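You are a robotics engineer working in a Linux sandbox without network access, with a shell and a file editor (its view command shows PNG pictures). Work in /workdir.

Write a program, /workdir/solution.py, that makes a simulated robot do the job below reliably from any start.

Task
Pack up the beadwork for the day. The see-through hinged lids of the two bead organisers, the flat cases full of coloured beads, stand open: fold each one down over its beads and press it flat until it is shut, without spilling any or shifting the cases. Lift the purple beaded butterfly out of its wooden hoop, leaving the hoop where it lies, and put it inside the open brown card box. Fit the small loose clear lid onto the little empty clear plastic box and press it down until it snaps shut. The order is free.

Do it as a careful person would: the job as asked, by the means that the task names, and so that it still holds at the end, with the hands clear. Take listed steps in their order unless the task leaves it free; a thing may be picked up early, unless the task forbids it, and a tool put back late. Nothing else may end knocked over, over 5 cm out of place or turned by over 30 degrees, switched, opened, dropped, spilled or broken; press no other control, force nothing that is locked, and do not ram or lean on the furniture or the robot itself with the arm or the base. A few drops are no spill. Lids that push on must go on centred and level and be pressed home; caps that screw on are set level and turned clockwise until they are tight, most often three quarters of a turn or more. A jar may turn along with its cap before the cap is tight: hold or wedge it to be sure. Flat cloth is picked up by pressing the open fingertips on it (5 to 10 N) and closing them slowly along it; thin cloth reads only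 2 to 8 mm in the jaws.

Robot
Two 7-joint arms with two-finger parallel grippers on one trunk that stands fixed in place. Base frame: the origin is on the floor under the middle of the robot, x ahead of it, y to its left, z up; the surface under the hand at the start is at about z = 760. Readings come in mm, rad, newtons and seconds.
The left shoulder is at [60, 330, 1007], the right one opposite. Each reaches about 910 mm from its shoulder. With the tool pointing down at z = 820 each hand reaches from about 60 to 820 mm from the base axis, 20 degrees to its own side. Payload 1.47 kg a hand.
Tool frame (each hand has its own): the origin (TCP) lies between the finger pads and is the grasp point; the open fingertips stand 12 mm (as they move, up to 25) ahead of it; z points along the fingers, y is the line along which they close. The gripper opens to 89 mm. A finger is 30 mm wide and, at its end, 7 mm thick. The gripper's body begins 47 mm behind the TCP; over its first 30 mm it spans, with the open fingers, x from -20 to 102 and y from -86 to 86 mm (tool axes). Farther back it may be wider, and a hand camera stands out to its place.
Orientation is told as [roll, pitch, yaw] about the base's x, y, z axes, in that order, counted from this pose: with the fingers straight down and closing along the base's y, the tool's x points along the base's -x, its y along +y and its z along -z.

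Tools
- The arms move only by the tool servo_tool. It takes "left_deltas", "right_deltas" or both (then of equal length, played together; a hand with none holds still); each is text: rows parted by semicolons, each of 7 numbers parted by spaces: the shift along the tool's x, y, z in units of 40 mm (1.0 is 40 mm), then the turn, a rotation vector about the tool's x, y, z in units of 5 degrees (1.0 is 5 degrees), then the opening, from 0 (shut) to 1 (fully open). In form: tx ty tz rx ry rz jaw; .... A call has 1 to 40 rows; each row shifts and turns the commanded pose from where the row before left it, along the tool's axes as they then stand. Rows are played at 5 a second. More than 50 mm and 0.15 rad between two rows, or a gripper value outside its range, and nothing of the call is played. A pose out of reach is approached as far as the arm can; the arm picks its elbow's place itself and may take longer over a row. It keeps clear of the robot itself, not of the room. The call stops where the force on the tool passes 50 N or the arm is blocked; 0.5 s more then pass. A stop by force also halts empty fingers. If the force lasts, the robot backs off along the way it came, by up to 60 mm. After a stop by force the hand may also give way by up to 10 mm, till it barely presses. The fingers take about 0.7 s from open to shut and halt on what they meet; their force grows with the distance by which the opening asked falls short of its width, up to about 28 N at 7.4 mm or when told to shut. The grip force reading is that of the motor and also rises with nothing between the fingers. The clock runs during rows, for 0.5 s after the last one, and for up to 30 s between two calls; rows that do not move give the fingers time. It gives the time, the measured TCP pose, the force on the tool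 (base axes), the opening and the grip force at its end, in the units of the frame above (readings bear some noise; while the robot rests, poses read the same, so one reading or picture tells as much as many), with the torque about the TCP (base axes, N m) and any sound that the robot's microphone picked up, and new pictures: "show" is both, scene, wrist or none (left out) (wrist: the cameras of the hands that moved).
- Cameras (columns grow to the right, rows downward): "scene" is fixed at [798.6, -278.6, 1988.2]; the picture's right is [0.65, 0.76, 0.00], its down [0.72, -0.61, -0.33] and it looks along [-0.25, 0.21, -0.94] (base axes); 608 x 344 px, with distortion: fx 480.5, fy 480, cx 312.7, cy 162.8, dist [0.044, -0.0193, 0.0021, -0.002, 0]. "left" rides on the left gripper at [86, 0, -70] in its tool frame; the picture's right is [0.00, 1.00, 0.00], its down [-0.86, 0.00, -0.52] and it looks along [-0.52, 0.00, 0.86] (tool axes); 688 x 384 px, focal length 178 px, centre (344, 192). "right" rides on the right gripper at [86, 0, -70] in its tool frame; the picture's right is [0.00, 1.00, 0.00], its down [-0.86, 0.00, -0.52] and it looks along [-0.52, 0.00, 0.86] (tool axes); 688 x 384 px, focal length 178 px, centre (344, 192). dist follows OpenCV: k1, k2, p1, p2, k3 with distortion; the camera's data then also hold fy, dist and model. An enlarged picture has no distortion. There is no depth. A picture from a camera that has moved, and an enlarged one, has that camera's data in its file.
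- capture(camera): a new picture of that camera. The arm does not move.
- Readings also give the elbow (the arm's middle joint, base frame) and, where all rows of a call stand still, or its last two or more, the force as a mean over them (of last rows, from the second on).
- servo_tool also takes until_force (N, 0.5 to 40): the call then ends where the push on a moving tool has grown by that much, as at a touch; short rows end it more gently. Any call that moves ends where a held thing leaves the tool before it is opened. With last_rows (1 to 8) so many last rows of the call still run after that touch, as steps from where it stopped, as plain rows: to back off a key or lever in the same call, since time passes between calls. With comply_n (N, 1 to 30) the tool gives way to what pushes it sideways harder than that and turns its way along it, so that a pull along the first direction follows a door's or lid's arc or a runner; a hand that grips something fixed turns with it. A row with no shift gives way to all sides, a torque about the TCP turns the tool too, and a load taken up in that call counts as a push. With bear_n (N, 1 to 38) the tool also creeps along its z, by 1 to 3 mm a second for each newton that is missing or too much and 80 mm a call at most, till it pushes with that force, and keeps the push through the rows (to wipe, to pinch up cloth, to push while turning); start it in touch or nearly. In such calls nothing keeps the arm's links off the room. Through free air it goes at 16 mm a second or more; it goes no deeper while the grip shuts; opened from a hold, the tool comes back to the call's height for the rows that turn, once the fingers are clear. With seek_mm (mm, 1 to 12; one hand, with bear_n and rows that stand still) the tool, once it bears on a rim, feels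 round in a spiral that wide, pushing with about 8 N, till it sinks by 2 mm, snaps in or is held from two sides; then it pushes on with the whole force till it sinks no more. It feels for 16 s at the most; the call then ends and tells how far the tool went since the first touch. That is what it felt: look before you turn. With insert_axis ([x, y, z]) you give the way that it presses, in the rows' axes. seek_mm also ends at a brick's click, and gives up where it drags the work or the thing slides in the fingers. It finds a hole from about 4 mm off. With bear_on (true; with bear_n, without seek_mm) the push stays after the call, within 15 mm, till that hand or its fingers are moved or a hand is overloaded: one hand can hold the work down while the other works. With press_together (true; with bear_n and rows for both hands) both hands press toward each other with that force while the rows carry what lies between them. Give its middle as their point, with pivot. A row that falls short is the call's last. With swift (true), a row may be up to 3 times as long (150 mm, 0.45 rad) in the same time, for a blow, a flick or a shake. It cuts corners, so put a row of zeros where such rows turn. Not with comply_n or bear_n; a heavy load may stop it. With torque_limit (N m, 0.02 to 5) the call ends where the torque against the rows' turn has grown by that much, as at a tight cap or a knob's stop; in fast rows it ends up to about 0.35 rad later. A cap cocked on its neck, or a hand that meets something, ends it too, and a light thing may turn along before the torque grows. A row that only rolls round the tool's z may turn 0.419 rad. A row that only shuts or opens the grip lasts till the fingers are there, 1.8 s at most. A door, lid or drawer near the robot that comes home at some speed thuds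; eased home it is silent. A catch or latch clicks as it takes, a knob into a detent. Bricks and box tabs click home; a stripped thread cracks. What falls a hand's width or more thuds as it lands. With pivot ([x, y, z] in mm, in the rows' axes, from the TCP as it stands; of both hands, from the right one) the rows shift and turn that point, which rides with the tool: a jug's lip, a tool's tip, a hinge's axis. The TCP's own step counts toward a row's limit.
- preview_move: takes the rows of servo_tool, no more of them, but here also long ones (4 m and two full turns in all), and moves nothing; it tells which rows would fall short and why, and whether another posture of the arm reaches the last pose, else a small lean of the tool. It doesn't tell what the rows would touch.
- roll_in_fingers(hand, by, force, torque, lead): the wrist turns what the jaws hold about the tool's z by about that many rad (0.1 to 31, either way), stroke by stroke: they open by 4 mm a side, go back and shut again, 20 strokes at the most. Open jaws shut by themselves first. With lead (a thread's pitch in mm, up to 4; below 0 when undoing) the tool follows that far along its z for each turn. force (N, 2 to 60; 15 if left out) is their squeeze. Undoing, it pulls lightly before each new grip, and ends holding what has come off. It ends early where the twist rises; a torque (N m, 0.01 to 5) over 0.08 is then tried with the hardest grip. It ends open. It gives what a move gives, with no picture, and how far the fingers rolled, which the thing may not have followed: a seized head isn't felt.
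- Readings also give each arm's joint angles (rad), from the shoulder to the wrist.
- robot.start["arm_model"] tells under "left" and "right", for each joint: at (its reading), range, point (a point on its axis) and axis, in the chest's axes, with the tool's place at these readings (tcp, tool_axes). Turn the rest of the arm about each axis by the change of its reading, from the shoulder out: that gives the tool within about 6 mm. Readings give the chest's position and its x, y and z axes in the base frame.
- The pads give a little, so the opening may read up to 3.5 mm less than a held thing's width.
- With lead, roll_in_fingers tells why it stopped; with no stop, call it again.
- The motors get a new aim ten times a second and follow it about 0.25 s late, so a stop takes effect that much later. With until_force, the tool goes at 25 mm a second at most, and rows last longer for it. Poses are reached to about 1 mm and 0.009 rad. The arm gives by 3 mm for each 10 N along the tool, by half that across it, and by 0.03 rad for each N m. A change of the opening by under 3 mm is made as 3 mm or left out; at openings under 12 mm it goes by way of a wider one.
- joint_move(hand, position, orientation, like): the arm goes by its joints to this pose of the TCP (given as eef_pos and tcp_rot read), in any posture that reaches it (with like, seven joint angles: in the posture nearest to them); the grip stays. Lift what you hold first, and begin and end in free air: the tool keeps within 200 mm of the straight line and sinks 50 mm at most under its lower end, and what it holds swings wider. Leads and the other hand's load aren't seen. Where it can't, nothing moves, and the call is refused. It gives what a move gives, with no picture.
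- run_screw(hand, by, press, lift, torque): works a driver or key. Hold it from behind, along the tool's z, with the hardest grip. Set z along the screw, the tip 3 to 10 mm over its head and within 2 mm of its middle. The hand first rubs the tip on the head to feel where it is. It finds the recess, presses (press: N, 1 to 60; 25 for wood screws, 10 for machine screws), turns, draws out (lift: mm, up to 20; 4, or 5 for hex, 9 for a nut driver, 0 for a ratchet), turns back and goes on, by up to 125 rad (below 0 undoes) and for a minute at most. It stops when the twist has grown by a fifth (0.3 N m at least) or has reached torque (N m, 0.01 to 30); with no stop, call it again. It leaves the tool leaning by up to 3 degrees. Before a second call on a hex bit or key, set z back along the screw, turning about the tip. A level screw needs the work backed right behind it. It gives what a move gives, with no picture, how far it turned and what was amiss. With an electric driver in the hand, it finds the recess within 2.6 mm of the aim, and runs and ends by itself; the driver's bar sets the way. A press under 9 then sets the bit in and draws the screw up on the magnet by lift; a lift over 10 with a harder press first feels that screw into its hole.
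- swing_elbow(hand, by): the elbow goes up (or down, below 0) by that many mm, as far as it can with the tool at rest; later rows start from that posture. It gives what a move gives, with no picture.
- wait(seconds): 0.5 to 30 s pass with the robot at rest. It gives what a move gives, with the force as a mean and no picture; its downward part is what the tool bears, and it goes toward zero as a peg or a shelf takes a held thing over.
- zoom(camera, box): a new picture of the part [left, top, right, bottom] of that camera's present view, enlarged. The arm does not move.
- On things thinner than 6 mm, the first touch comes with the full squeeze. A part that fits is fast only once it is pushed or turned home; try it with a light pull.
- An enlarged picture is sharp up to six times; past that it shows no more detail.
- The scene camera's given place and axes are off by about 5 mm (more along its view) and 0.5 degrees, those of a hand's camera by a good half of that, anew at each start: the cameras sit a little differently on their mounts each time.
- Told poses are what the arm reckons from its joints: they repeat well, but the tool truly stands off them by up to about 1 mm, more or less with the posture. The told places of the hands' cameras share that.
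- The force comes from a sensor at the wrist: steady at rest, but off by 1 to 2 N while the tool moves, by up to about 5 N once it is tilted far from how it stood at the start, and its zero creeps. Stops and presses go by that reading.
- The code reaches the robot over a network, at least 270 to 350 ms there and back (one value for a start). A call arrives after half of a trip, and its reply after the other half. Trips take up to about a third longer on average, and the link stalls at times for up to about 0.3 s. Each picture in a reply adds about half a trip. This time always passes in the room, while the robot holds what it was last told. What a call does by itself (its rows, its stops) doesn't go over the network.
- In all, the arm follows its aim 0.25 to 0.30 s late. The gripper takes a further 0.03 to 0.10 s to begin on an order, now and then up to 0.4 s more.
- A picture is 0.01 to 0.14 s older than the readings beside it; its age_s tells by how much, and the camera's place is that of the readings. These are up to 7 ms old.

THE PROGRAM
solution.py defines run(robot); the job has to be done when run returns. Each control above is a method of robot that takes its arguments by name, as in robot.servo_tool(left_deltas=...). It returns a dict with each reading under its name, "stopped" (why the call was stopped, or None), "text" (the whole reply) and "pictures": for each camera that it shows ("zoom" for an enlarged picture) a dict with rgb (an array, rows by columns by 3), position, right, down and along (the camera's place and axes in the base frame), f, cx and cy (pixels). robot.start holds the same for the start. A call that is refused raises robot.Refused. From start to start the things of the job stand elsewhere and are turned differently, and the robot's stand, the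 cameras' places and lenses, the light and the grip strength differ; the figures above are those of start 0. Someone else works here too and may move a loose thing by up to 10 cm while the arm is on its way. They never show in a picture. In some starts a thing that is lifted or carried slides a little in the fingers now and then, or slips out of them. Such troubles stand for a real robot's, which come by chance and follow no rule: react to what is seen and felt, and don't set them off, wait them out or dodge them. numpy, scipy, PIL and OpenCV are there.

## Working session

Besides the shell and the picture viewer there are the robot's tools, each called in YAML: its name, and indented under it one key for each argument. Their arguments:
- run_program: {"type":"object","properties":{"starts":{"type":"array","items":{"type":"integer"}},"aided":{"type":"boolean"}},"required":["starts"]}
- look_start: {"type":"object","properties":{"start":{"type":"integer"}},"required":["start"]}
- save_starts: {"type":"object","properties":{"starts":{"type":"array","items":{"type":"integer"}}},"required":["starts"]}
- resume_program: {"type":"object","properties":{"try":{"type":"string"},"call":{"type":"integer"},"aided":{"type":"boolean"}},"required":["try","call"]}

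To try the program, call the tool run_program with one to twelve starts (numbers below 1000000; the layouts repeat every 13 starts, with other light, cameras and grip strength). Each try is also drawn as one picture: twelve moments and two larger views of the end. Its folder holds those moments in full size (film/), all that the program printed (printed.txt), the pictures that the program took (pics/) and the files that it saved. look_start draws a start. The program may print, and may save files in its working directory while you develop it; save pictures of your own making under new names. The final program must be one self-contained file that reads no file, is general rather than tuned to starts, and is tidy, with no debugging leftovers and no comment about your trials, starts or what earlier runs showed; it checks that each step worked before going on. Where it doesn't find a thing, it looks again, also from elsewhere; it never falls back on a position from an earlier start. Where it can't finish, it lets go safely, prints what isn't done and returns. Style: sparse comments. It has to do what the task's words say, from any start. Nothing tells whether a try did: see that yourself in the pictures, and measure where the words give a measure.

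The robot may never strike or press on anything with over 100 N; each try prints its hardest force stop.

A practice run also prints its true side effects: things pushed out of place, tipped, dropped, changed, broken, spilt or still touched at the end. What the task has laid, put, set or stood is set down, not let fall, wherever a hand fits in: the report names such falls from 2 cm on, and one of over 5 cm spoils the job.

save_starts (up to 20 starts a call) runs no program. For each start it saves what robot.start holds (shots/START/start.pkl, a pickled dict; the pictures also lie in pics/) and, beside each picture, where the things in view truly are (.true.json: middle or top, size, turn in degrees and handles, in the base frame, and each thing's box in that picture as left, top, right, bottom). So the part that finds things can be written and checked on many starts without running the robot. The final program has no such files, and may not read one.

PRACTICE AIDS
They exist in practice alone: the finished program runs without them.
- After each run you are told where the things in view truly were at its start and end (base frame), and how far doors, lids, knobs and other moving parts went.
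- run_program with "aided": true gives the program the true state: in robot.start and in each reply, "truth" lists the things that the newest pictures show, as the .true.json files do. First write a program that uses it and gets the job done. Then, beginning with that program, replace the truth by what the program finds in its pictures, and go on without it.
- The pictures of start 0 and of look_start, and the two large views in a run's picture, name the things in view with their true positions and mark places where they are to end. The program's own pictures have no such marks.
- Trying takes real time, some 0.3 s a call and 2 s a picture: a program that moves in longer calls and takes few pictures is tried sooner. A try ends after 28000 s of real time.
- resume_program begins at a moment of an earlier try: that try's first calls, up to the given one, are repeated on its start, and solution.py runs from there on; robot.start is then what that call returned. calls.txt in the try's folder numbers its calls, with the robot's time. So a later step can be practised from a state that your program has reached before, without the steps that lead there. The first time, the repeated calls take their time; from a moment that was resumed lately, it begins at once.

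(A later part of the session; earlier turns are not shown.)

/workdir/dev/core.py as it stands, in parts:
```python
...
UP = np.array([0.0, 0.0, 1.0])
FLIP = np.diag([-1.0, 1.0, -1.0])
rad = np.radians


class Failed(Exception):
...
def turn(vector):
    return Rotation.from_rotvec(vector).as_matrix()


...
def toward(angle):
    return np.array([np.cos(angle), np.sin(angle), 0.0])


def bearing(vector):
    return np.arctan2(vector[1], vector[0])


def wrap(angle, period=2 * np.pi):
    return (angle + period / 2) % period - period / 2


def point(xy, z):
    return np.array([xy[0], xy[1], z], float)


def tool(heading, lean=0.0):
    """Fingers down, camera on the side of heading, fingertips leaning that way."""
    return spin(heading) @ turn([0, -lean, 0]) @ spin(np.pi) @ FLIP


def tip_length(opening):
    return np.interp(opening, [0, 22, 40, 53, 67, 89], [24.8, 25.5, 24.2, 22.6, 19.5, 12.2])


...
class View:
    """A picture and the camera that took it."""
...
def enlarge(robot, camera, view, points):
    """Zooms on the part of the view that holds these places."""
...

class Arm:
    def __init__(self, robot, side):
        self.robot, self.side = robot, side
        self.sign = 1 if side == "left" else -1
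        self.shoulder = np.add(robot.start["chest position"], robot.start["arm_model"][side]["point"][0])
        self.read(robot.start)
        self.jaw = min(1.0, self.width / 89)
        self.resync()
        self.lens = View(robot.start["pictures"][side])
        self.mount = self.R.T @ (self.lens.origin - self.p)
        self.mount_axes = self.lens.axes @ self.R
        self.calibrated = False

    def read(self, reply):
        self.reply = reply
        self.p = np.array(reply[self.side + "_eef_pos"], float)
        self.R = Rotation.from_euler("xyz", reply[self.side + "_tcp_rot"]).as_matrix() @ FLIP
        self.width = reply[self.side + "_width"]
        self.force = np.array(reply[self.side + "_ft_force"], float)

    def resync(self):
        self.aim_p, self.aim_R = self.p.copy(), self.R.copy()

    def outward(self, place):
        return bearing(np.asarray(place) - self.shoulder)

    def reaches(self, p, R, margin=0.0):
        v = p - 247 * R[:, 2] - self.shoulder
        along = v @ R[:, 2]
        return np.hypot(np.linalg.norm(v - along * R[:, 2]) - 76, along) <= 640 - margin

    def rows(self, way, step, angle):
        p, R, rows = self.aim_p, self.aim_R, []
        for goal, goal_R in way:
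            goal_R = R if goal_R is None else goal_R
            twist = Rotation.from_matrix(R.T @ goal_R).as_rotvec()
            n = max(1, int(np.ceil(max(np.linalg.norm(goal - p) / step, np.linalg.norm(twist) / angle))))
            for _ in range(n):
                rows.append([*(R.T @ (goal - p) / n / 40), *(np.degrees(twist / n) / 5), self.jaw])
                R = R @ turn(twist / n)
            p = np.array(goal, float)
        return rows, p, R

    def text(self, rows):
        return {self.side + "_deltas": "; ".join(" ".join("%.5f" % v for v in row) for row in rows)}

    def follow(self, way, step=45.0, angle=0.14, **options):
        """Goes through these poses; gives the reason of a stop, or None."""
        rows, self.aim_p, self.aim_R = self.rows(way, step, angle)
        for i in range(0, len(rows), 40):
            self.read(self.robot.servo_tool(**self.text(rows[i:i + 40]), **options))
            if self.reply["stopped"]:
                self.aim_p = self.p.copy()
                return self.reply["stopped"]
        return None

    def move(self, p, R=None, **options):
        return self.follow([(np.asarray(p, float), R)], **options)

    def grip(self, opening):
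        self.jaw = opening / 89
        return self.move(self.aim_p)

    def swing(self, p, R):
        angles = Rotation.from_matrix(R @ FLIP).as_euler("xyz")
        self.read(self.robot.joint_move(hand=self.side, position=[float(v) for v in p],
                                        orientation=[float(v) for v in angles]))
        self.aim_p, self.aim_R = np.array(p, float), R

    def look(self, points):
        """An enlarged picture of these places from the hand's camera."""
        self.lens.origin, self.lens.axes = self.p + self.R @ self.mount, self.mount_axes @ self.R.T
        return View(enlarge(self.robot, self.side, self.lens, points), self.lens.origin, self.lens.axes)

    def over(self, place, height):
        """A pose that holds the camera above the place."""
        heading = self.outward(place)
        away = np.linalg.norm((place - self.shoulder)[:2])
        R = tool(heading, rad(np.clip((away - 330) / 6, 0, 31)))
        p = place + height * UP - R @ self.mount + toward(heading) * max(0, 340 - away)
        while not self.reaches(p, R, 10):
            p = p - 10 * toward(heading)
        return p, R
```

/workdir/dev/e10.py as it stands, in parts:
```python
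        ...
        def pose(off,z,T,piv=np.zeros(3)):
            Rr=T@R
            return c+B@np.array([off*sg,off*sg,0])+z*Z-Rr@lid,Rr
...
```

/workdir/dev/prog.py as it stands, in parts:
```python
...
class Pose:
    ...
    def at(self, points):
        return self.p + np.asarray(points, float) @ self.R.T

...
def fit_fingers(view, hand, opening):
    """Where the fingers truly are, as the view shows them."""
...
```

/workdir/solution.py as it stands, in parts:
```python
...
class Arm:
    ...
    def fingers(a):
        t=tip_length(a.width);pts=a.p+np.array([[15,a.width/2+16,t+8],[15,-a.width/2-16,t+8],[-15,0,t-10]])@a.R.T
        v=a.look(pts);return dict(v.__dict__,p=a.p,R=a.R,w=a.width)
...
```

View /workdir/dev/t.png

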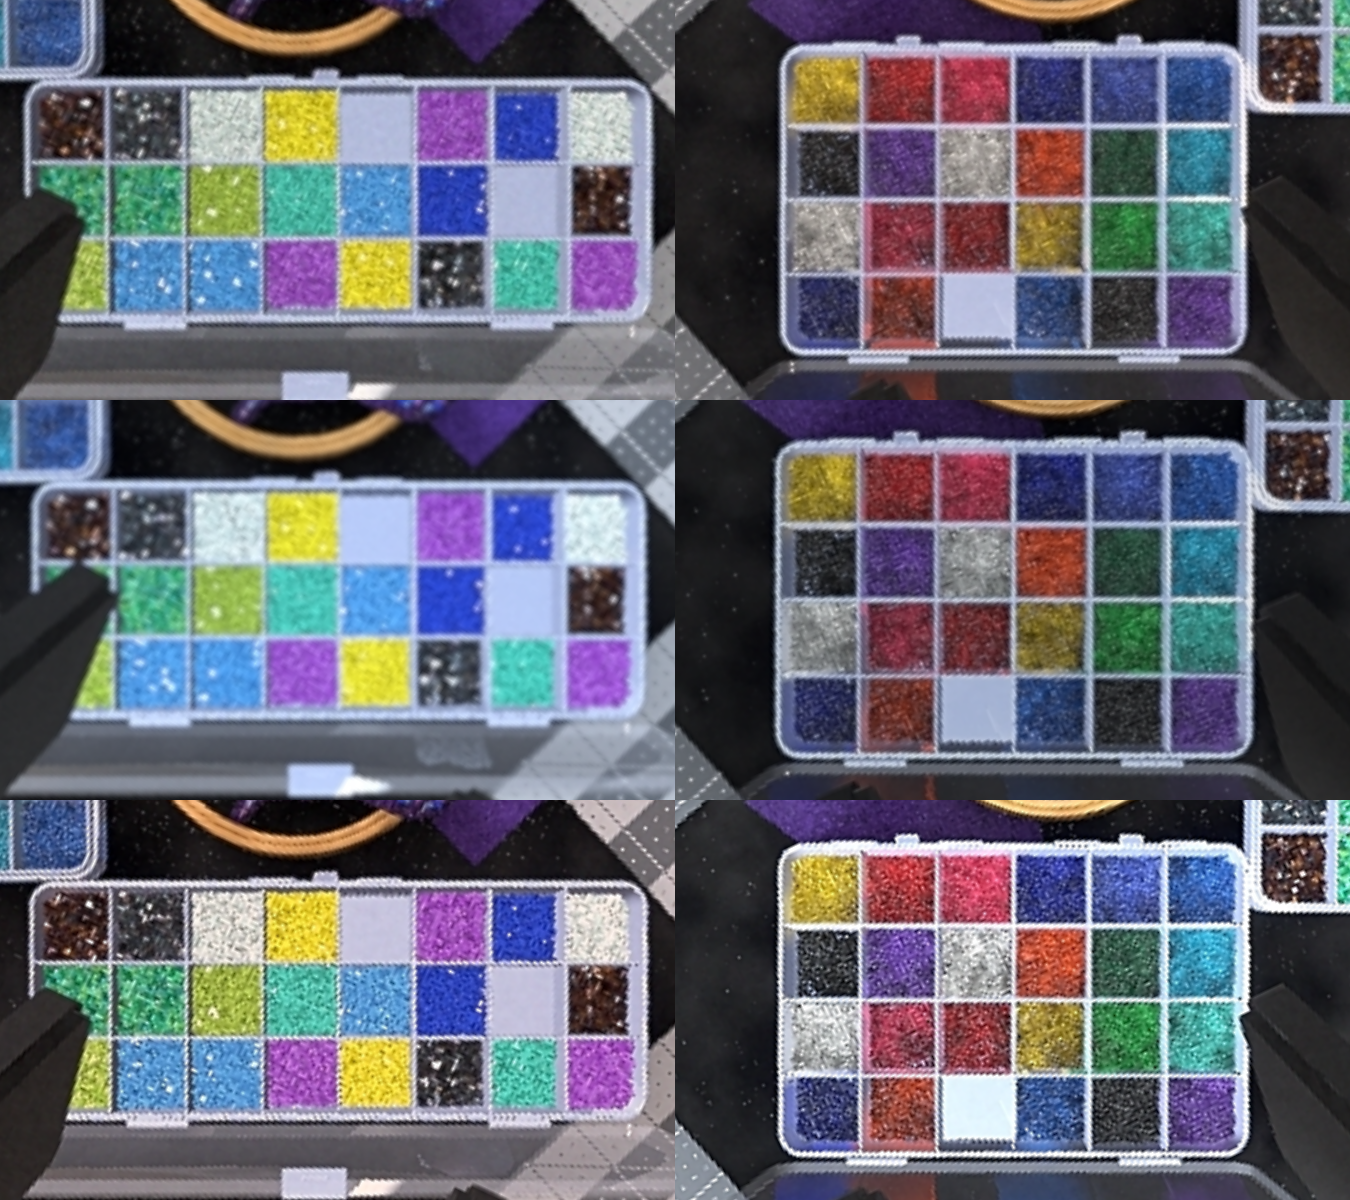

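```bash
cd /workdir; for r in 007 008 009 010 011; do echo "== $r"; grep -h -E "^(TILT|EXP|U,|PITCH|J=)" runs/${r}_start2/solution.py | cut -c1-300; cut -c1-420 runs/${r}_start2/printed.txt | head -24; done; grep -l preview runs/*/solution.py
```

```text
== 007
TILT=35;U=2;V=1.5;ZZ=776.5;J=0.3;J2=0.08;UP=0
 left t 73.3 p [787.2  67.5 828.9] err [0. 0. 0.] [0 0 0] w 26.9 F [ 0.5  0.2 -0.4] gf 0.1 []
 left t 74.3 p [788.6  67.9 820.7] err [-0.1  0.3  0.1] [-3  1  4] w 26.9 F [ 0.5  0.1 -0.2] gf 0.1 []
 left t 78.1 p [788.8  68.  807.5] err [0. 0. 0.] [-3  1  4] w 26.9 F [0.9 0.1 0.5] gf 0.1 []
corner [790.73525869  67.29562344 778.4070854 ] [('beaded felt butter', [781.0, 65.0, 777.0], -90.0, 2), ('embroidery hoop ou', [780.0, 81.0, 769.0], -93.0, 0)]
 left t 81.1 p [788.7  67.7 807.8] err [-0.1 -0.3  0.3] [-3  1  4] w 11.6 F [0.7 0.1 0.1] gf 13.2 []
[('beaded felt butter', [781.0, 65.0, 777.0], -90.0, 0), ('embroidery hoop ou', [780.0, 81.0, 769.0], -93.0, 0)]
 left t 83.8 p [789.   67.2 823.7] err [ 0.3 -0.5  0.9] [-3  1  4] w 9.5 F [ 0.4  0.2 -0.1] gf 6.8 []
[('beaded felt butter', [781.0, 65.0, 792.0], -89.0, 2), ('embroidery hoop ou', [780.0, 81.0, 769.0], -93.0, 0)]
 left t 86.0 p [788.8  67.  904.5] err [-0.2 -0.2  0.8] [-3  1  4] w 9.5 F [ 0.6  0.  -0.2] gf 6.5 []
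[('beaded felt butter', [781.0, 64.0, 873.0], -89.0, 3), ('embroidery hoop ou', [780.0, 81.0, 769.0], -93.0, 0)]
 left t 89.5 p [499.4 199.2 949.5] err [-0.6 -0.8 -0.5] [-1 -2  5] w 9.5 F [ 1.1 -0.1  0. ] gf 6.9 []
[('beaded felt butter', [486.0, 198.0, 919.0], -90.0, 11), ('embroidery hoop ou', [780.0, 81.0, 769.0], -93.0, 0)]
 left t 92.7 p [499.8 199.6 949.8] err [-0.2 -0.4 -0.2] [-5 -5  0] w 9.5 F [ 0.8 -0.1  0.2] gf 6.5 []
[('beaded felt butter', [499.0, 212.0, 920.0], -176.0, 11), ('embroidery hoop ou', [780.0, 81.0, 769.0], -93.0, 0)]
== 008
TILT=35;U=-38;V=0.5;ZZ=764;J=0.88;J2=0.6;UP=2.5
 left t 73.8 p [755.9  79.7 811.4] err [0. 0. 0.] [0 0 0] w 77.9 F [ 0.7 -0.1  0.3] gf 0.1 []
 left t 75.7 p [754.5  77.9 798. ] err [-1.3 -0.6 -2.4] [1 1 4] w 77.9 F [ 0.5  0.2 -0.2] gf 0.1 []
 left t 79.3 p [754.8  78.  786. ] err [0. 0. 0.] [1 1 4] w 77.9 F [0.6 0.3 0.3] gf 0.1 []
corner [751.67736983  79.13654444 764.59408191] [('beaded felt butter', [780.0, 64.0, 777.0], -90.0, 0), ('embroidery hoop ou', [780.0, 80.0, 770.0], -93.0, 0)]
 left t 82.8 p [754.1  77.7 789. ] err [-0.7 -0.3  0.5] [1 2 3] w 70.0 F [0.2 0.6 1.2] gf 21.4 []
[('beaded felt butter', [780.0, 64.0, 777.0], -90.0, 1), ('embroidery hoop ou', [779.0, 80.0, 769.0], -93.0, 0)]
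STOP stopped in row 5 (left hand): the held thing left the tool; the commanded pose is now the measured one
 left t 85.0 p [753.9  77.2 800.8] err [0. 0. 0.] [2 3 4] w 51.3 F [ 0.6  0.2 -0.8] gf 0.0 []
[('beaded felt butter', [788.0, 61.0, 777.0], -89.0, 0), ('embroidery hoop ou', [780.0, 79.0, 769.0], -93.0, 0)]
 left t 87.2 p [754.   77.7 880.3] err [ 0.1  0.5 -0.5] [2 4 4] w 54.1 F [ 0.4  0.2 -0.1] gf 0.1 []
[('beaded felt butter', [788.0, 61.0, 777.0], -89.0, 0), ('embroidery hoop ou', [780.0, 79.0, 769.0], -93.0, 0)]
 left t 90.6 p [499.4 198.9 951.2] err [-0.6 -1.1  1.2] [-2  2  4] w 54.1 F [ 1.   0.4 -0.1] gf 0.1 []
[('beaded felt butter', [788.0, 61.0, 777.0], -89.0, 0), ('embroidery hoop ou', [780.0, 79.0, 769.0], -93.0, 0)]
 left t 93.8 p [500.1 199.5 950.8] err [ 0.1 -0.5  0.8] [ 2  3 -1] w 54.1 F [ 0.9  0.  -0.1] gf 0.0 []
[('beaded felt butter', [788.0, 61.0, 777.0], -89.0, 0), ('embroidery hoop ou', [780.0, 79.0, 769.0], -93.0, 0)]
== 009
EXP=[(35,10,0.5,0,0.08),(35,6,0.5,1.5,0.08),(35,14,0.5,0,0.08),(35,-5,0.5,0,0.08),(25,6,0.5,0,0.08),(45,8,0.5,0,0.08),(35,10,0.5,0,0.0),(35,10,0.5,1.5,0.0),(35,-5,0.5,0,0.0)]
(35, 10, 0.5, 0, 0.08) start [781.0, 65.0, 777.0] -90.0 0 corner u,v,z 10.1 0.2 779.1 f0 0.2 [(10.9, 11.5, 3, np.float64(0.0)), (9.5, 8.8, 3), (9.5, 8.9, 4), (9.5, 8.3, 3)] [780.0, 65.0, 835.0]
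STOP stopped in row 7 (left hand): the held thing left the tool; the commanded pose is now the measured one
(35, 6, 0.5, 1.5, 0.08) start [778.0, 58.0, 775.0] -91.0 3 corner u,v,z 5.5 0.8 778.6 f0 2.7 [(7.5, 0.1, 7, np.float64(0.5)), (7.5, 0.1, 7), (7.5, 0.1, 7), (7.5, 0.1, 7)] [781.0, 60.0, 774.0]
(35, 14, 0.5, 0, 0.08) start [781.0, 60.0, 774.0] -91.0 7 corner u,v,z 13.4 0.4 777.2 f0 0.8 [(7.5, 0.0, 8, np.float64(0.4)), (7.5, 0.1, 7), (7.5, 0.1, 7), (7.5, 0.1, 7)] [782.0, 60.0, 774.0]
(35, -5, 0.5, 0, 0.08) start [782.0, 60.0, 774.0] -90.0 8 corner u,v,z -6.2 1.3 776.1 f0 0.6 [(6.5, 0.7, 8, np.float64(0.7)), (6.5, 0.0, 8), (6.5, 0.1, 8), (6.5, 0.1, 8)] [785.0, 61.0, 774.0]
(25, 6, 0.5, 0, 0.08) start [785.0, 62.0, 774.0] -89.0 8 corner u,v,z 5.7 1.0 776.5 f0 0.8 [(6.8, 0.4, 8, np.float64(0.7)), (6.8, 0.0, 8), (6.8, 0.2, 8), (6.8, 0.1, 8)] [788.0, 63.0, 774.0]
STOP stopped in row 7 (left hand): the held thing left the tool; the commanded pose is now the measured one
(45, 8, 0.5, 0, 0.08) start [788.0, 63.0, 774.0] -87.0 8 corner u,v,z 7.8 1.3 776.8 f0 0.4 [(6.8, 0.0, 8, np.float64(-0.3)), (7.1, 0.0, 8), (7.1, 0.0, 8), (7.1, 0.1, 8)] [791.0, 66.0, 774.0]
(35, 10, 0.5, 0, 0.0) start [791.0, 66.0, 774.0] -85.0 8 corner u,v,z 10.9 0.6 777.2 f0 0.4 [(0.0, 18.1, 8, np.float64(0.1)), (0.0, 18.5, 8), (0.0, 18.6, 8), (0.0, 18.0, 8)] [793.0, 70.0, 774.0]
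STOP stopped in row 5 (left hand): the held thing left the tool; the commanded pose is now the measured one
(35, 10, 0.5, 1.5, 0.0) start [793.0, 70.0, 774.0] -83.0 8 corner u,v,z 10.0 1.4 777.2 f0 1.4 [(4.4, 4.2, 8, np.float64(1.7)), (0.0, 19.1, 8), (0.0, 19.4, 8), (0.0, 19.7, 8)] [796.0, 74.0, 774.0]
(35, -5, 0.5, 0, 0.0) start [796.0, 74.0, 774.0] -82.0 8 corner u,v,z -4.9 0.4 776.5 f0 0.3 [(0.0, 19.3, 8, np.float64(-0.3)), (0.0, 19.7, 8), (0.0, 20.1, 8), (0.0, 19.4, 8)] [800.0, 79.0, 774.0]
== 010
PITCH=5;TH=30;V=-4
 right t 74.0 p [777.4  69.3 835.9] err [-2.3 -2.4  2. ] [ 0 -2 -1] w 79.9 F [ 0.   0.6 -0.6] gf 0.1 ['right hand out of reach, approached as far as the arm can: row 7 (row 7: the arm is stretched; short by 4.0 mm and 0.0 rad)']
 right t 79.9 p [776.8  68.9 796.2] err [-2.9 -2.8 12.3] [ 1 -4 -2] w 79.9 F [ 0.2  0.4 -0.4] gf 0.1 ['right hand out of reach, approached as far as the arm can: row 22 (row 22: the arm is stretched; short by 3.0 mm and 0.0 rad)']
low z 771.2555483752609 ([781.0, 65.0, 777.0], -90.0, 0)
 right t 83.6 p [774.2  66.5 813.2] err [-2.6 -2.4 11. ] [ 2 -3 -1] w 43.9 F [-0.2  0.3 -0.4] gf 0.1 []
([781.0, 65.0, 777.0], -90.0, 0)
 right t 86.1 p [774.   66.3 828.5] err [-2.8 -2.6 11.3] [ 2 -3 -1] w 43.9 F [-0.1 -0.2 -0.4] gf 0.1 []
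([781.0, 65.0, 777.0], -90.0, 0)
 right t 88.0 p [773.8  66.1 888.2] err [-3.  -2.8 11. ] [ 2 -3 -1] w 43.9 F [-0.1 -0.2 -0.4] gf 0.0 []
([781.0, 65.0, 777.0], -90.0, 0)
 right t 92.2 p [496.5  -2.7 909.6] err [-3.5 -2.7  9.6] [  1 -12  -1] w 43.9 F [ 0.  -0.1 -0.4] gf 0.1 []
([781.0, 65.0, 777.0], -90.0, 0)
== 011
TILT=35;U=4;V=2;ZZ=776.5;J=0.25;J2=0.0;UP=0
 left t 74.0 p [789.7  67.6 830.5] err [0. 0. 0.] [0 0 0] w 22.1 F [ 0.6 -0.1 -0.1] gf 0.1 []
 left t 75.8 p [790.7  67.6 819.4] err [ 0.1  0.1 -1.4] [-3  1  3] w 22.1 F [0.6 0.  0. ] gf 0.1 []
 left t 79.3 p [790.4  67.2 807.7] err [0. 0. 0.] [-3  1  4] w 22.1 F [1.  0.  0.2] gf 0.1 []
corner [792.48183281  66.44227482 778.38432156] [('beaded felt butter', [781.0, 64.0, 777.0], -90.0, 2), ('embroidery hoop ou', [780.0, 81.0, 769.0], -93.0, 0)]
 left t 82.4 p [790.3  67.1 807.8] err [-0.1 -0.1  0.1] [-3  1  4] w 8.8 F [ 0.4  0.3 -0.2] gf 23.5 []
[('beaded felt butter', [782.0, 70.0, 777.0], -83.0, 6), ('embroidery hoop ou', [780.0, 81.0, 769.0], -93.0, 0)]
 left t 85.0 p [790.4  67.4 823.5] err [0.1 0.3 0.7] [-5  2  3] w 7.5 F [ 1.1  0.1 -0.5] gf 23.3 []
[('beaded felt butter', [782.0, 71.0, 793.0], -81.0, 7), ('embroidery hoop ou', [780.0, 81.0, 769.0], -93.0, 0)]
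 left t 87.2 p [789.9  68.5 903.7] err [-0.5  1.1  0.2] [-5  2  3] w 7.1 F [ 0.3  0.  -0.1] gf 23.0 []
[('beaded felt butter', [782.0, 73.0, 873.0], -82.0, 6), ('embroidery hoop ou', [780.0, 81.0, 769.0], -93.0, 0)]
 left t 90.9 p [499.5 200.5 949.6] err [-0.5  0.5 -0.4] [-1 -2  3] w 7.1 F [ 1.1  0.1 -0.3] gf 22.6 []
[('beaded felt butter', [487.0, 207.0, 921.0], -84.0, 14), ('embroidery hoop ou', [780.0, 81.0, 769.0], -93.0, 0)]
 left t 94.3 p [500.  200.7 949.7] err [ 0.   0.7 -0.3] [-5 -2  0] w 7.1 F [0.7 0.  0.1] gf 23.7 []
[('beaded felt butter', [506.0, 213.0, 921.0], -171.0, 13), ('embroidery hoop ou', [780.0, 81.0, 769.0], -93.0, 0)]
runs/002_start2/solution.py
```

```bash
cd /workdir/dev; python3 - <<'E'
s=open('core.py').read()
a=s.index('class Arm:')
s=s[:a]+'''class Arm:
    def __init__(self, robot, side):
        self.robot, self.side = robot, side
        self.sign = 1 if side == "left" else -1
        self.shoulder = np.add(robot.start["chest position"], robot.start["arm_model"][side]["point"][0])
        self.read(robot.start)
        self.opening = min(89.0, self.width)
        self.resync()
        self.lens = View(robot.start["pictures"][side])
        self.mount = self.R.T @ (self.lens.origin - self.p)
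        self.mount_axes = self.lens.axes @ self.R
        self.calibrated = self.parked = False

    def read(self, reply):
        self.reply = reply
        self.p = np.array(reply[self.side + "_eef_pos"], float)
        self.R = Rotation.from_euler("xyz", reply[self.side + "_tcp_rot"]).as_matrix() @ FLIP
        self.width = reply[self.side + "_width"]

    def resync(self):
        self.aim_p, self.aim_R = self.p.copy(), self.R.copy()

    def outward(self, place):
        return bearing(place - self.shoulder)

    def away(self, place):
        return gap(place, self.shoulder)

    def reaches(self, p, R, margin=10.0):
        v = p - 247 * R[:, 2] - self.shoulder
        along = v @ R[:, 2]
        return np.hypot(np.linalg.norm(v - along * R[:, 2]) - 76, along) <= 640 - margin

    def within_reach(self, p, R):
        for _ in range(50):
            if self.reaches(p, R):
                break
            p = p - 10 * toward(self.outward(p))
        return p, R

    def rows(self, way, step, angle):
        p, R, rows = self.aim_p, self.aim_R, []
        for goal, goal_R in way:
            twist = Rotation.from_matrix(R.T @ goal_R).as_rotvec()
            n = max(1, int(np.ceil(max(np.linalg.norm(goal - p) / step, np.linalg.norm(twist) / angle))))
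            for _ in range(n):
                rows.append([*(R.T @ (goal - p) / n / 40), *(np.degrees(twist / n) / 5), self.opening / 89])
                R = R @ turn(twist / n)
            p = np.array(goal, float)
        return rows, p, R

    def text(self, rows):
        return {self.side + "_deltas": "; ".join(" ".join("%.5f" % v for v in row) for row in rows)}

    def follow(self, way, step=45.0, angle=0.14, **options):
        """Goes through these poses; tells whether something stopped it on the way."""
        self.parked = False
        rows, self.aim_p, self.aim_R = self.rows(way, step, angle)
        for i in range(0, len(rows), 40):
            self.read(self.robot.servo_tool(**self.text(rows[i:i + 40]), **options))
            if self.reply["stopped"] or "out of reach" in self.reply["text"]:
                if "as much as" not in self.reply["text"]: say("STOP", self.side, self.reply["stopped"], self.p, [l[:200] for l in self.reply["text"].split("\\n") if "out of reach" in l])  #D
                self.resync()
                return bool(self.reply["stopped"])
        return False

    def move(self, p, R=None, **options):
        return self.follow([(p, self.aim_R if R is None else R)], **options)

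    def settle(self, p, R, **options):
        """Moves, then takes out what the arm fell short by."""
        self.move(p, R, **options)
        for _ in range(2):
            if np.linalg.norm(self.p - p) > 0.45:
                self.resync()
                self.move(p, R, **options)

    def touch(self, depth, force=1.5, step=0.7, direction=-UP):
        """Pushes on until the force has grown that much; tells whether it did."""
        return self.move(self.aim_p + depth * direction, step=step, until_force=force)

    def grip(self, opening, stages=1):
        rows = [[0] * 6 + [w / 89] for w in np.linspace(self.opening, opening, stages + 1)[1:]]
        self.opening = opening
        self.read(self.robot.servo_tool(**self.text(rows + rows[-1:])))

    def arc(self, start, end):
        """A way round the shoulder that does not wind up the wrist."""
        ends = []
        for p, R in (start, end):
            out, heading = self.outward(p), bearing(R[:, 0])
            slant = Rotation.from_matrix(tool(heading).T @ R).as_rotvec()
            ends.append(np.r_[self.away(p), out, p[2], wrap(heading - out), slant])
        change = np.abs(ends[1] - ends[0])
        return [(point(self.shoulder + r * toward(out), z), tool(out + heading) @ turn(slant))
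                for r, out, z, heading, *slant in np.linspace(*ends, 2 + int(change[1] / 0.3 + change[3] / 0.5))]

    def route(self, p, R):
        """Up, across above everything, and down to the pose."""
        start = self.within_reach(point(self.aim_p, max(self.aim_p[2], CRUISE)), self.aim_R)
        end = self.within_reach(point(p, max(p[2], CRUISE)), R)
        return [self.within_reach(*pose) for pose in self.arc(start, end)] + [(p, R)]

    def travel(self, p, R):
        self.follow(self.route(p, R))
        if np.linalg.norm(self.p - p) > 15:
            raise Failed("the %s hand did not get there" % self.side)

    def can(self, way):
        rows = self.rows(way, 400, 1.0)[0]
        reply = self.robot.preview_move(**self.text(rows[:40]))
        if self.side + " hand would fall short" in reply: say("cannot", self.side, way[-1][0], reply["text"][:300])  #D
        return self.side + " hand would fall short" not in reply

    def swing(self, p, R):
        angles = Rotation.from_matrix(R @ FLIP).as_euler("xyz")
        self.read(self.robot.joint_move(hand=self.side, position=p.tolist(), orientation=angles.tolist()))
        self.resync()

    def park(self, first=False):
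        if self.parked:
            return
        p = point([260, 580 * self.sign], TABLE + 360)
        R = tool(self.outward(p))
        if first:
            self.move(point(self.p, max(self.p[2], p[2])))
            self.swing(p, R)
        else:
            rise = self.within_reach(point(self.aim_p, max(self.aim_p[2], CRUISE)), self.aim_R)
            self.follow([rise] + [self.within_reach(*pose) for pose in self.arc((point(rise[0], p[2]), rise[1]), (p, R))])
        self.parked = True

    def look(self, points):
        """An enlarged picture of these places from the hand's camera."""
        self.lens.origin, self.lens.axes = self.p + self.R @ self.mount, self.mount_axes @ self.R.T
        view = View(enlarge(self.robot, self.side, self.lens, points), self.lens.origin, self.lens.axes)
        LOG.append(dict(view.__dict__, p=self.p, R=self.R, w=self.width, side=self.side))  #D
        return view

    def over(self, place, height):
        """A pose that holds the camera above the place."""
        heading, away = self.outward(place), self.away(place)
        R = tool(heading, rad(np.clip((away - 330) / 6, 0, 31)))
        return self.within_reach(place + height * UP - R @ self.mount + toward(heading) * max(0, 340 - away), R)

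    def beside(self, place, height):
        """A pose from which the camera sees the place aslant, without the lamps' glare."""
        heading, away = self.outward(place), self.away(place)
        return self.within_reach(place + height * UP + toward(heading) * max(0, 290 - away), tool(heading))

    def calibrate(self):
        """Corrects the camera's mount by where it shows the fingers."""
        self.calibrated, best = True, 0.7
        for x, y in ((420, 300), (400, 100), (600, 450), (450, 450)):
            self.opening = 50
            place = point([x, y * self.sign], CRUISE + 20)
            self.travel(place, tool(self.outward(place)))
            hand, half, tip = Pose(self.p, self.R), self.width / 2 + 16, tip_length(self.width)
            view = self.look(hand.at([[15, half, tip + 8], [15, -half, tip + 8], [-15, 0, tip - 10]]))
            seen, share = fit_fingers(view, hand, self.width)
            say("calibrate", self.side, share, self.R.T @ (seen.p - self.p))  #D
            if share > best:
                best, self.mount, self.mount_axes = share, seen.R.T @ (view.origin - seen.p), view.axes @ seen.R
            if best > 0.87:
                return
'''
s=s.replace('''rad = np.radians
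''','''TABLE = 760.0
CRUISE = TABLE + 220
rad = np.radians
import pickle  #D
LOG = []  #D
np.set_printoptions(precision=1, suppress=True, linewidth=200)  #D
def say(*a): print(len(LOG) - 1, *["%.2f" % v if isinstance(v, (float, np.floating)) else v for v in a])  #D
def show(p): return np.r_[p.p, np.degrees(Rotation.from_matrix(p.R).as_euler("xyz"))]  #D
''')
s=s.replace('''def point(xy, z):''','''def gap(a, b):
    return np.hypot(a[0] - b[0], a[1] - b[1])


def point(xy, z):''')
open('core.py','w').write(s)
E
grep -n -i -B1 -A6 "preview" ../runs/002_start2/solution.py | head -60; cut -c1-400 ../runs/002_start2/printed.txt | head -40
```

```text
73-    o=L.go([740,80,1000]);L.st()
74:    pv=robot.preview_move(left_deltas='5 0 0 0 0 0 1');print(pv)
dict_keys(['stopped', 'text', 'time_s', 'left_eef_pos', 'left_tcp_rot', 'left_ft_force', 'left_moment', 'left_width', 'left_gripper_force', 'left_joint angles', 'left_elbow', 'right_eef_pos', 'right_tcp_rot', 'right_ft_force', 'right_moment', 'right_width', 'right_gripper_force', 'right_joint angles', 'right_elbow', 'chest position', 'chest axes', 'truth', 'pictures', 'arm_model'])
{'position': array([ 614.6, -136.6, 1762.5]), 'right': array([0.9393, 0.343 , 0.    ]), 'down': array([ 0.3312, -0.9072, -0.2595]), 'along': array([-0.089 ,  0.2438, -0.9657]), 'f': 2347.4, 'cx': -225.9, 'cy': -130.1, 'age_s': 0.069, 'rgb': (346, 608, 3)}
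{'position': array([ 614.6, -136.6, 1762.5]), 'right': array([0.9393, 0.343 , 0.    ]), 'down': array([ 0.3312, -0.9072, -0.2595]), 'along': array([-0.089 ,  0.2438, -0.9657]), 'f': 1487.8, 'cx': 51.5, 'cy': 203.1, 'age_s': 0.099, 'rgb': (346, 608, 3)}
{'position': array([ 614.6, -136.6, 1762.5]), 'right': array([0.9393, 0.343 , 0.    ]), 'down': array([ 0.3312, -0.9072, -0.2595]), 'along': array([-0.089 ,  0.2438, -0.9657]), 'f': 1363.2, 'cx': 137.7, 'cy': -76.1, 'age_s': 0.074, 'rgb': (346, 608, 3)}
{'position': array([ 614.6, -136.6, 1762.5]), 'right': array([0.9393, 0.343 , 0.    ]), 'down': array([ 0.3312, -0.9072, -0.2595]), 'along': array([-0.089 ,  0.2438, -0.9657]), 'f': 4135.2, 'cx': 990.5, 'cy': -557.8, 'age_s': 0.104, 'rgb': (346, 608, 3)}
{'position': array([ 614.6, -136.6, 1762.5]), 'right': array([0.9393, 0.343 , 0.    ]), 'down': array([ 0.3312, -0.9072, -0.2595]), 'along': array([-0.089 ,  0.2438, -0.9657]), 'f': 4110.7, 'cx': 1471.7, 'cy': -695.0, 'age_s': 0.069, 'rgb': (346, 608, 3)}
{'position': array([ 614.6, -136.6, 1762.5]), 'right': array([0.9393, 0.343 , 0.    ]), 'down': array([ 0.3312, -0.9072, -0.2595]), 'along': array([-0.089 ,  0.2438, -0.9657]), 'f': 1819.3, 'cx': 432.5, 'cy': 531.3, 'age_s': 0.099, 'rgb': (346, 608, 3)}
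3.79 times; it has an f, cx and cy of its own
 left t 0.0 p [ 414.4  206.5 1088.4] rpy [0.0, 0.0, 0.0] w 88.7 F [0. 0. 0.] q [ 1.382 -0.548 -0.778  2.023 -0.375  1.531 -2.443] gf 0.1
 right t 0.0 p [ 375.2 -111.2 1065.4] rpy [0.0, 0.0, 0.0] w 88.7 F [0. 0. 0.] q [ 0.942 -0.339 -0.281  2.086 -0.094  1.384 -2.449] gf 0.1
time_s: 3.5
left_eef_pos: [414.3, 206.9, 1058.2]
left_tcp_rot: [0.0, 0.0, 0.0]
left_ft_force: [0.3, -0.1, 0.2]
left_moment: [0.03, 0.05, 0.0]
left_width: 88.7
left_gripper_force: 0.1
left_joint angles: [1.368, -0.56, -0.794, 2.114, -0.391, 1.452, -2.436]
left_elbow: [71.9, 459.0, 1275.0]
right_eef_pos: [375.3, -111.2, 1065.4]
right_tcp_rot: [0.0, 0.0, 0.0]
right_ft_force: [0.0, 0.0, 0.0]
right_moment: [0.0, 0.0, 0.0]
right_width: 88.7
right_gripper_force: 0.1
right_joint angles: [0.942, -0.34, -0.281, 2.086, -0.094, 1.384, -2.447]
right_elbow: [42.1, -379.1, 1300.0]
left joints allow a turn about the tool's z of: [1.396, -5.934]
chest position: [-0.0, -0.1, 1007.0]
chest axes: [[1.0, 0.0, 0.0], [0.0, 1.0, 0.0], [0.0, 0.0, 1.0]]
dict_keys(['stopped', 'text', 'time_s', 'left_eef_pos', 'left_tcp_rot', 'left_ft_force', 'left_moment', 'left_width', 'left_gripper_force', 'left_joint angles', 'left_elbow', 'right_eef_pos', 'right_tcp_rot', 'right_ft_force', 'right_moment', 'right_width', 'right_gripper_force', 'right_joint angles', 'right_elbow', "left joints allow a turn about the tool's z of", 'chest position', 'chest axes', 
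jm left t 7.0 p [ 449.7  250.1 1000.2] rpy [0.0, 0.002, 2.843] w 88.7 F [ 0.5 -0.3  0.2] q [-0.44  -0.318  0.574  2.215  0.183  1.201 -0.255] gf 0.1
time_s: 7.0
left_eef_pos: [449.7, 250.1, 1000.2]
left_tcp_rot: [0.0, 0.002, 2.843]
left_ft_force: [0.5, -0.3, 0.2]
left_moment: [0.04, 0.08, 0.0]
left_width: 88.7
left_gripper_force: 0.1
left_joint angles: [-0.44, -0.318, 0.574, 2.215, 0.183, 1.201, -0.255]
```

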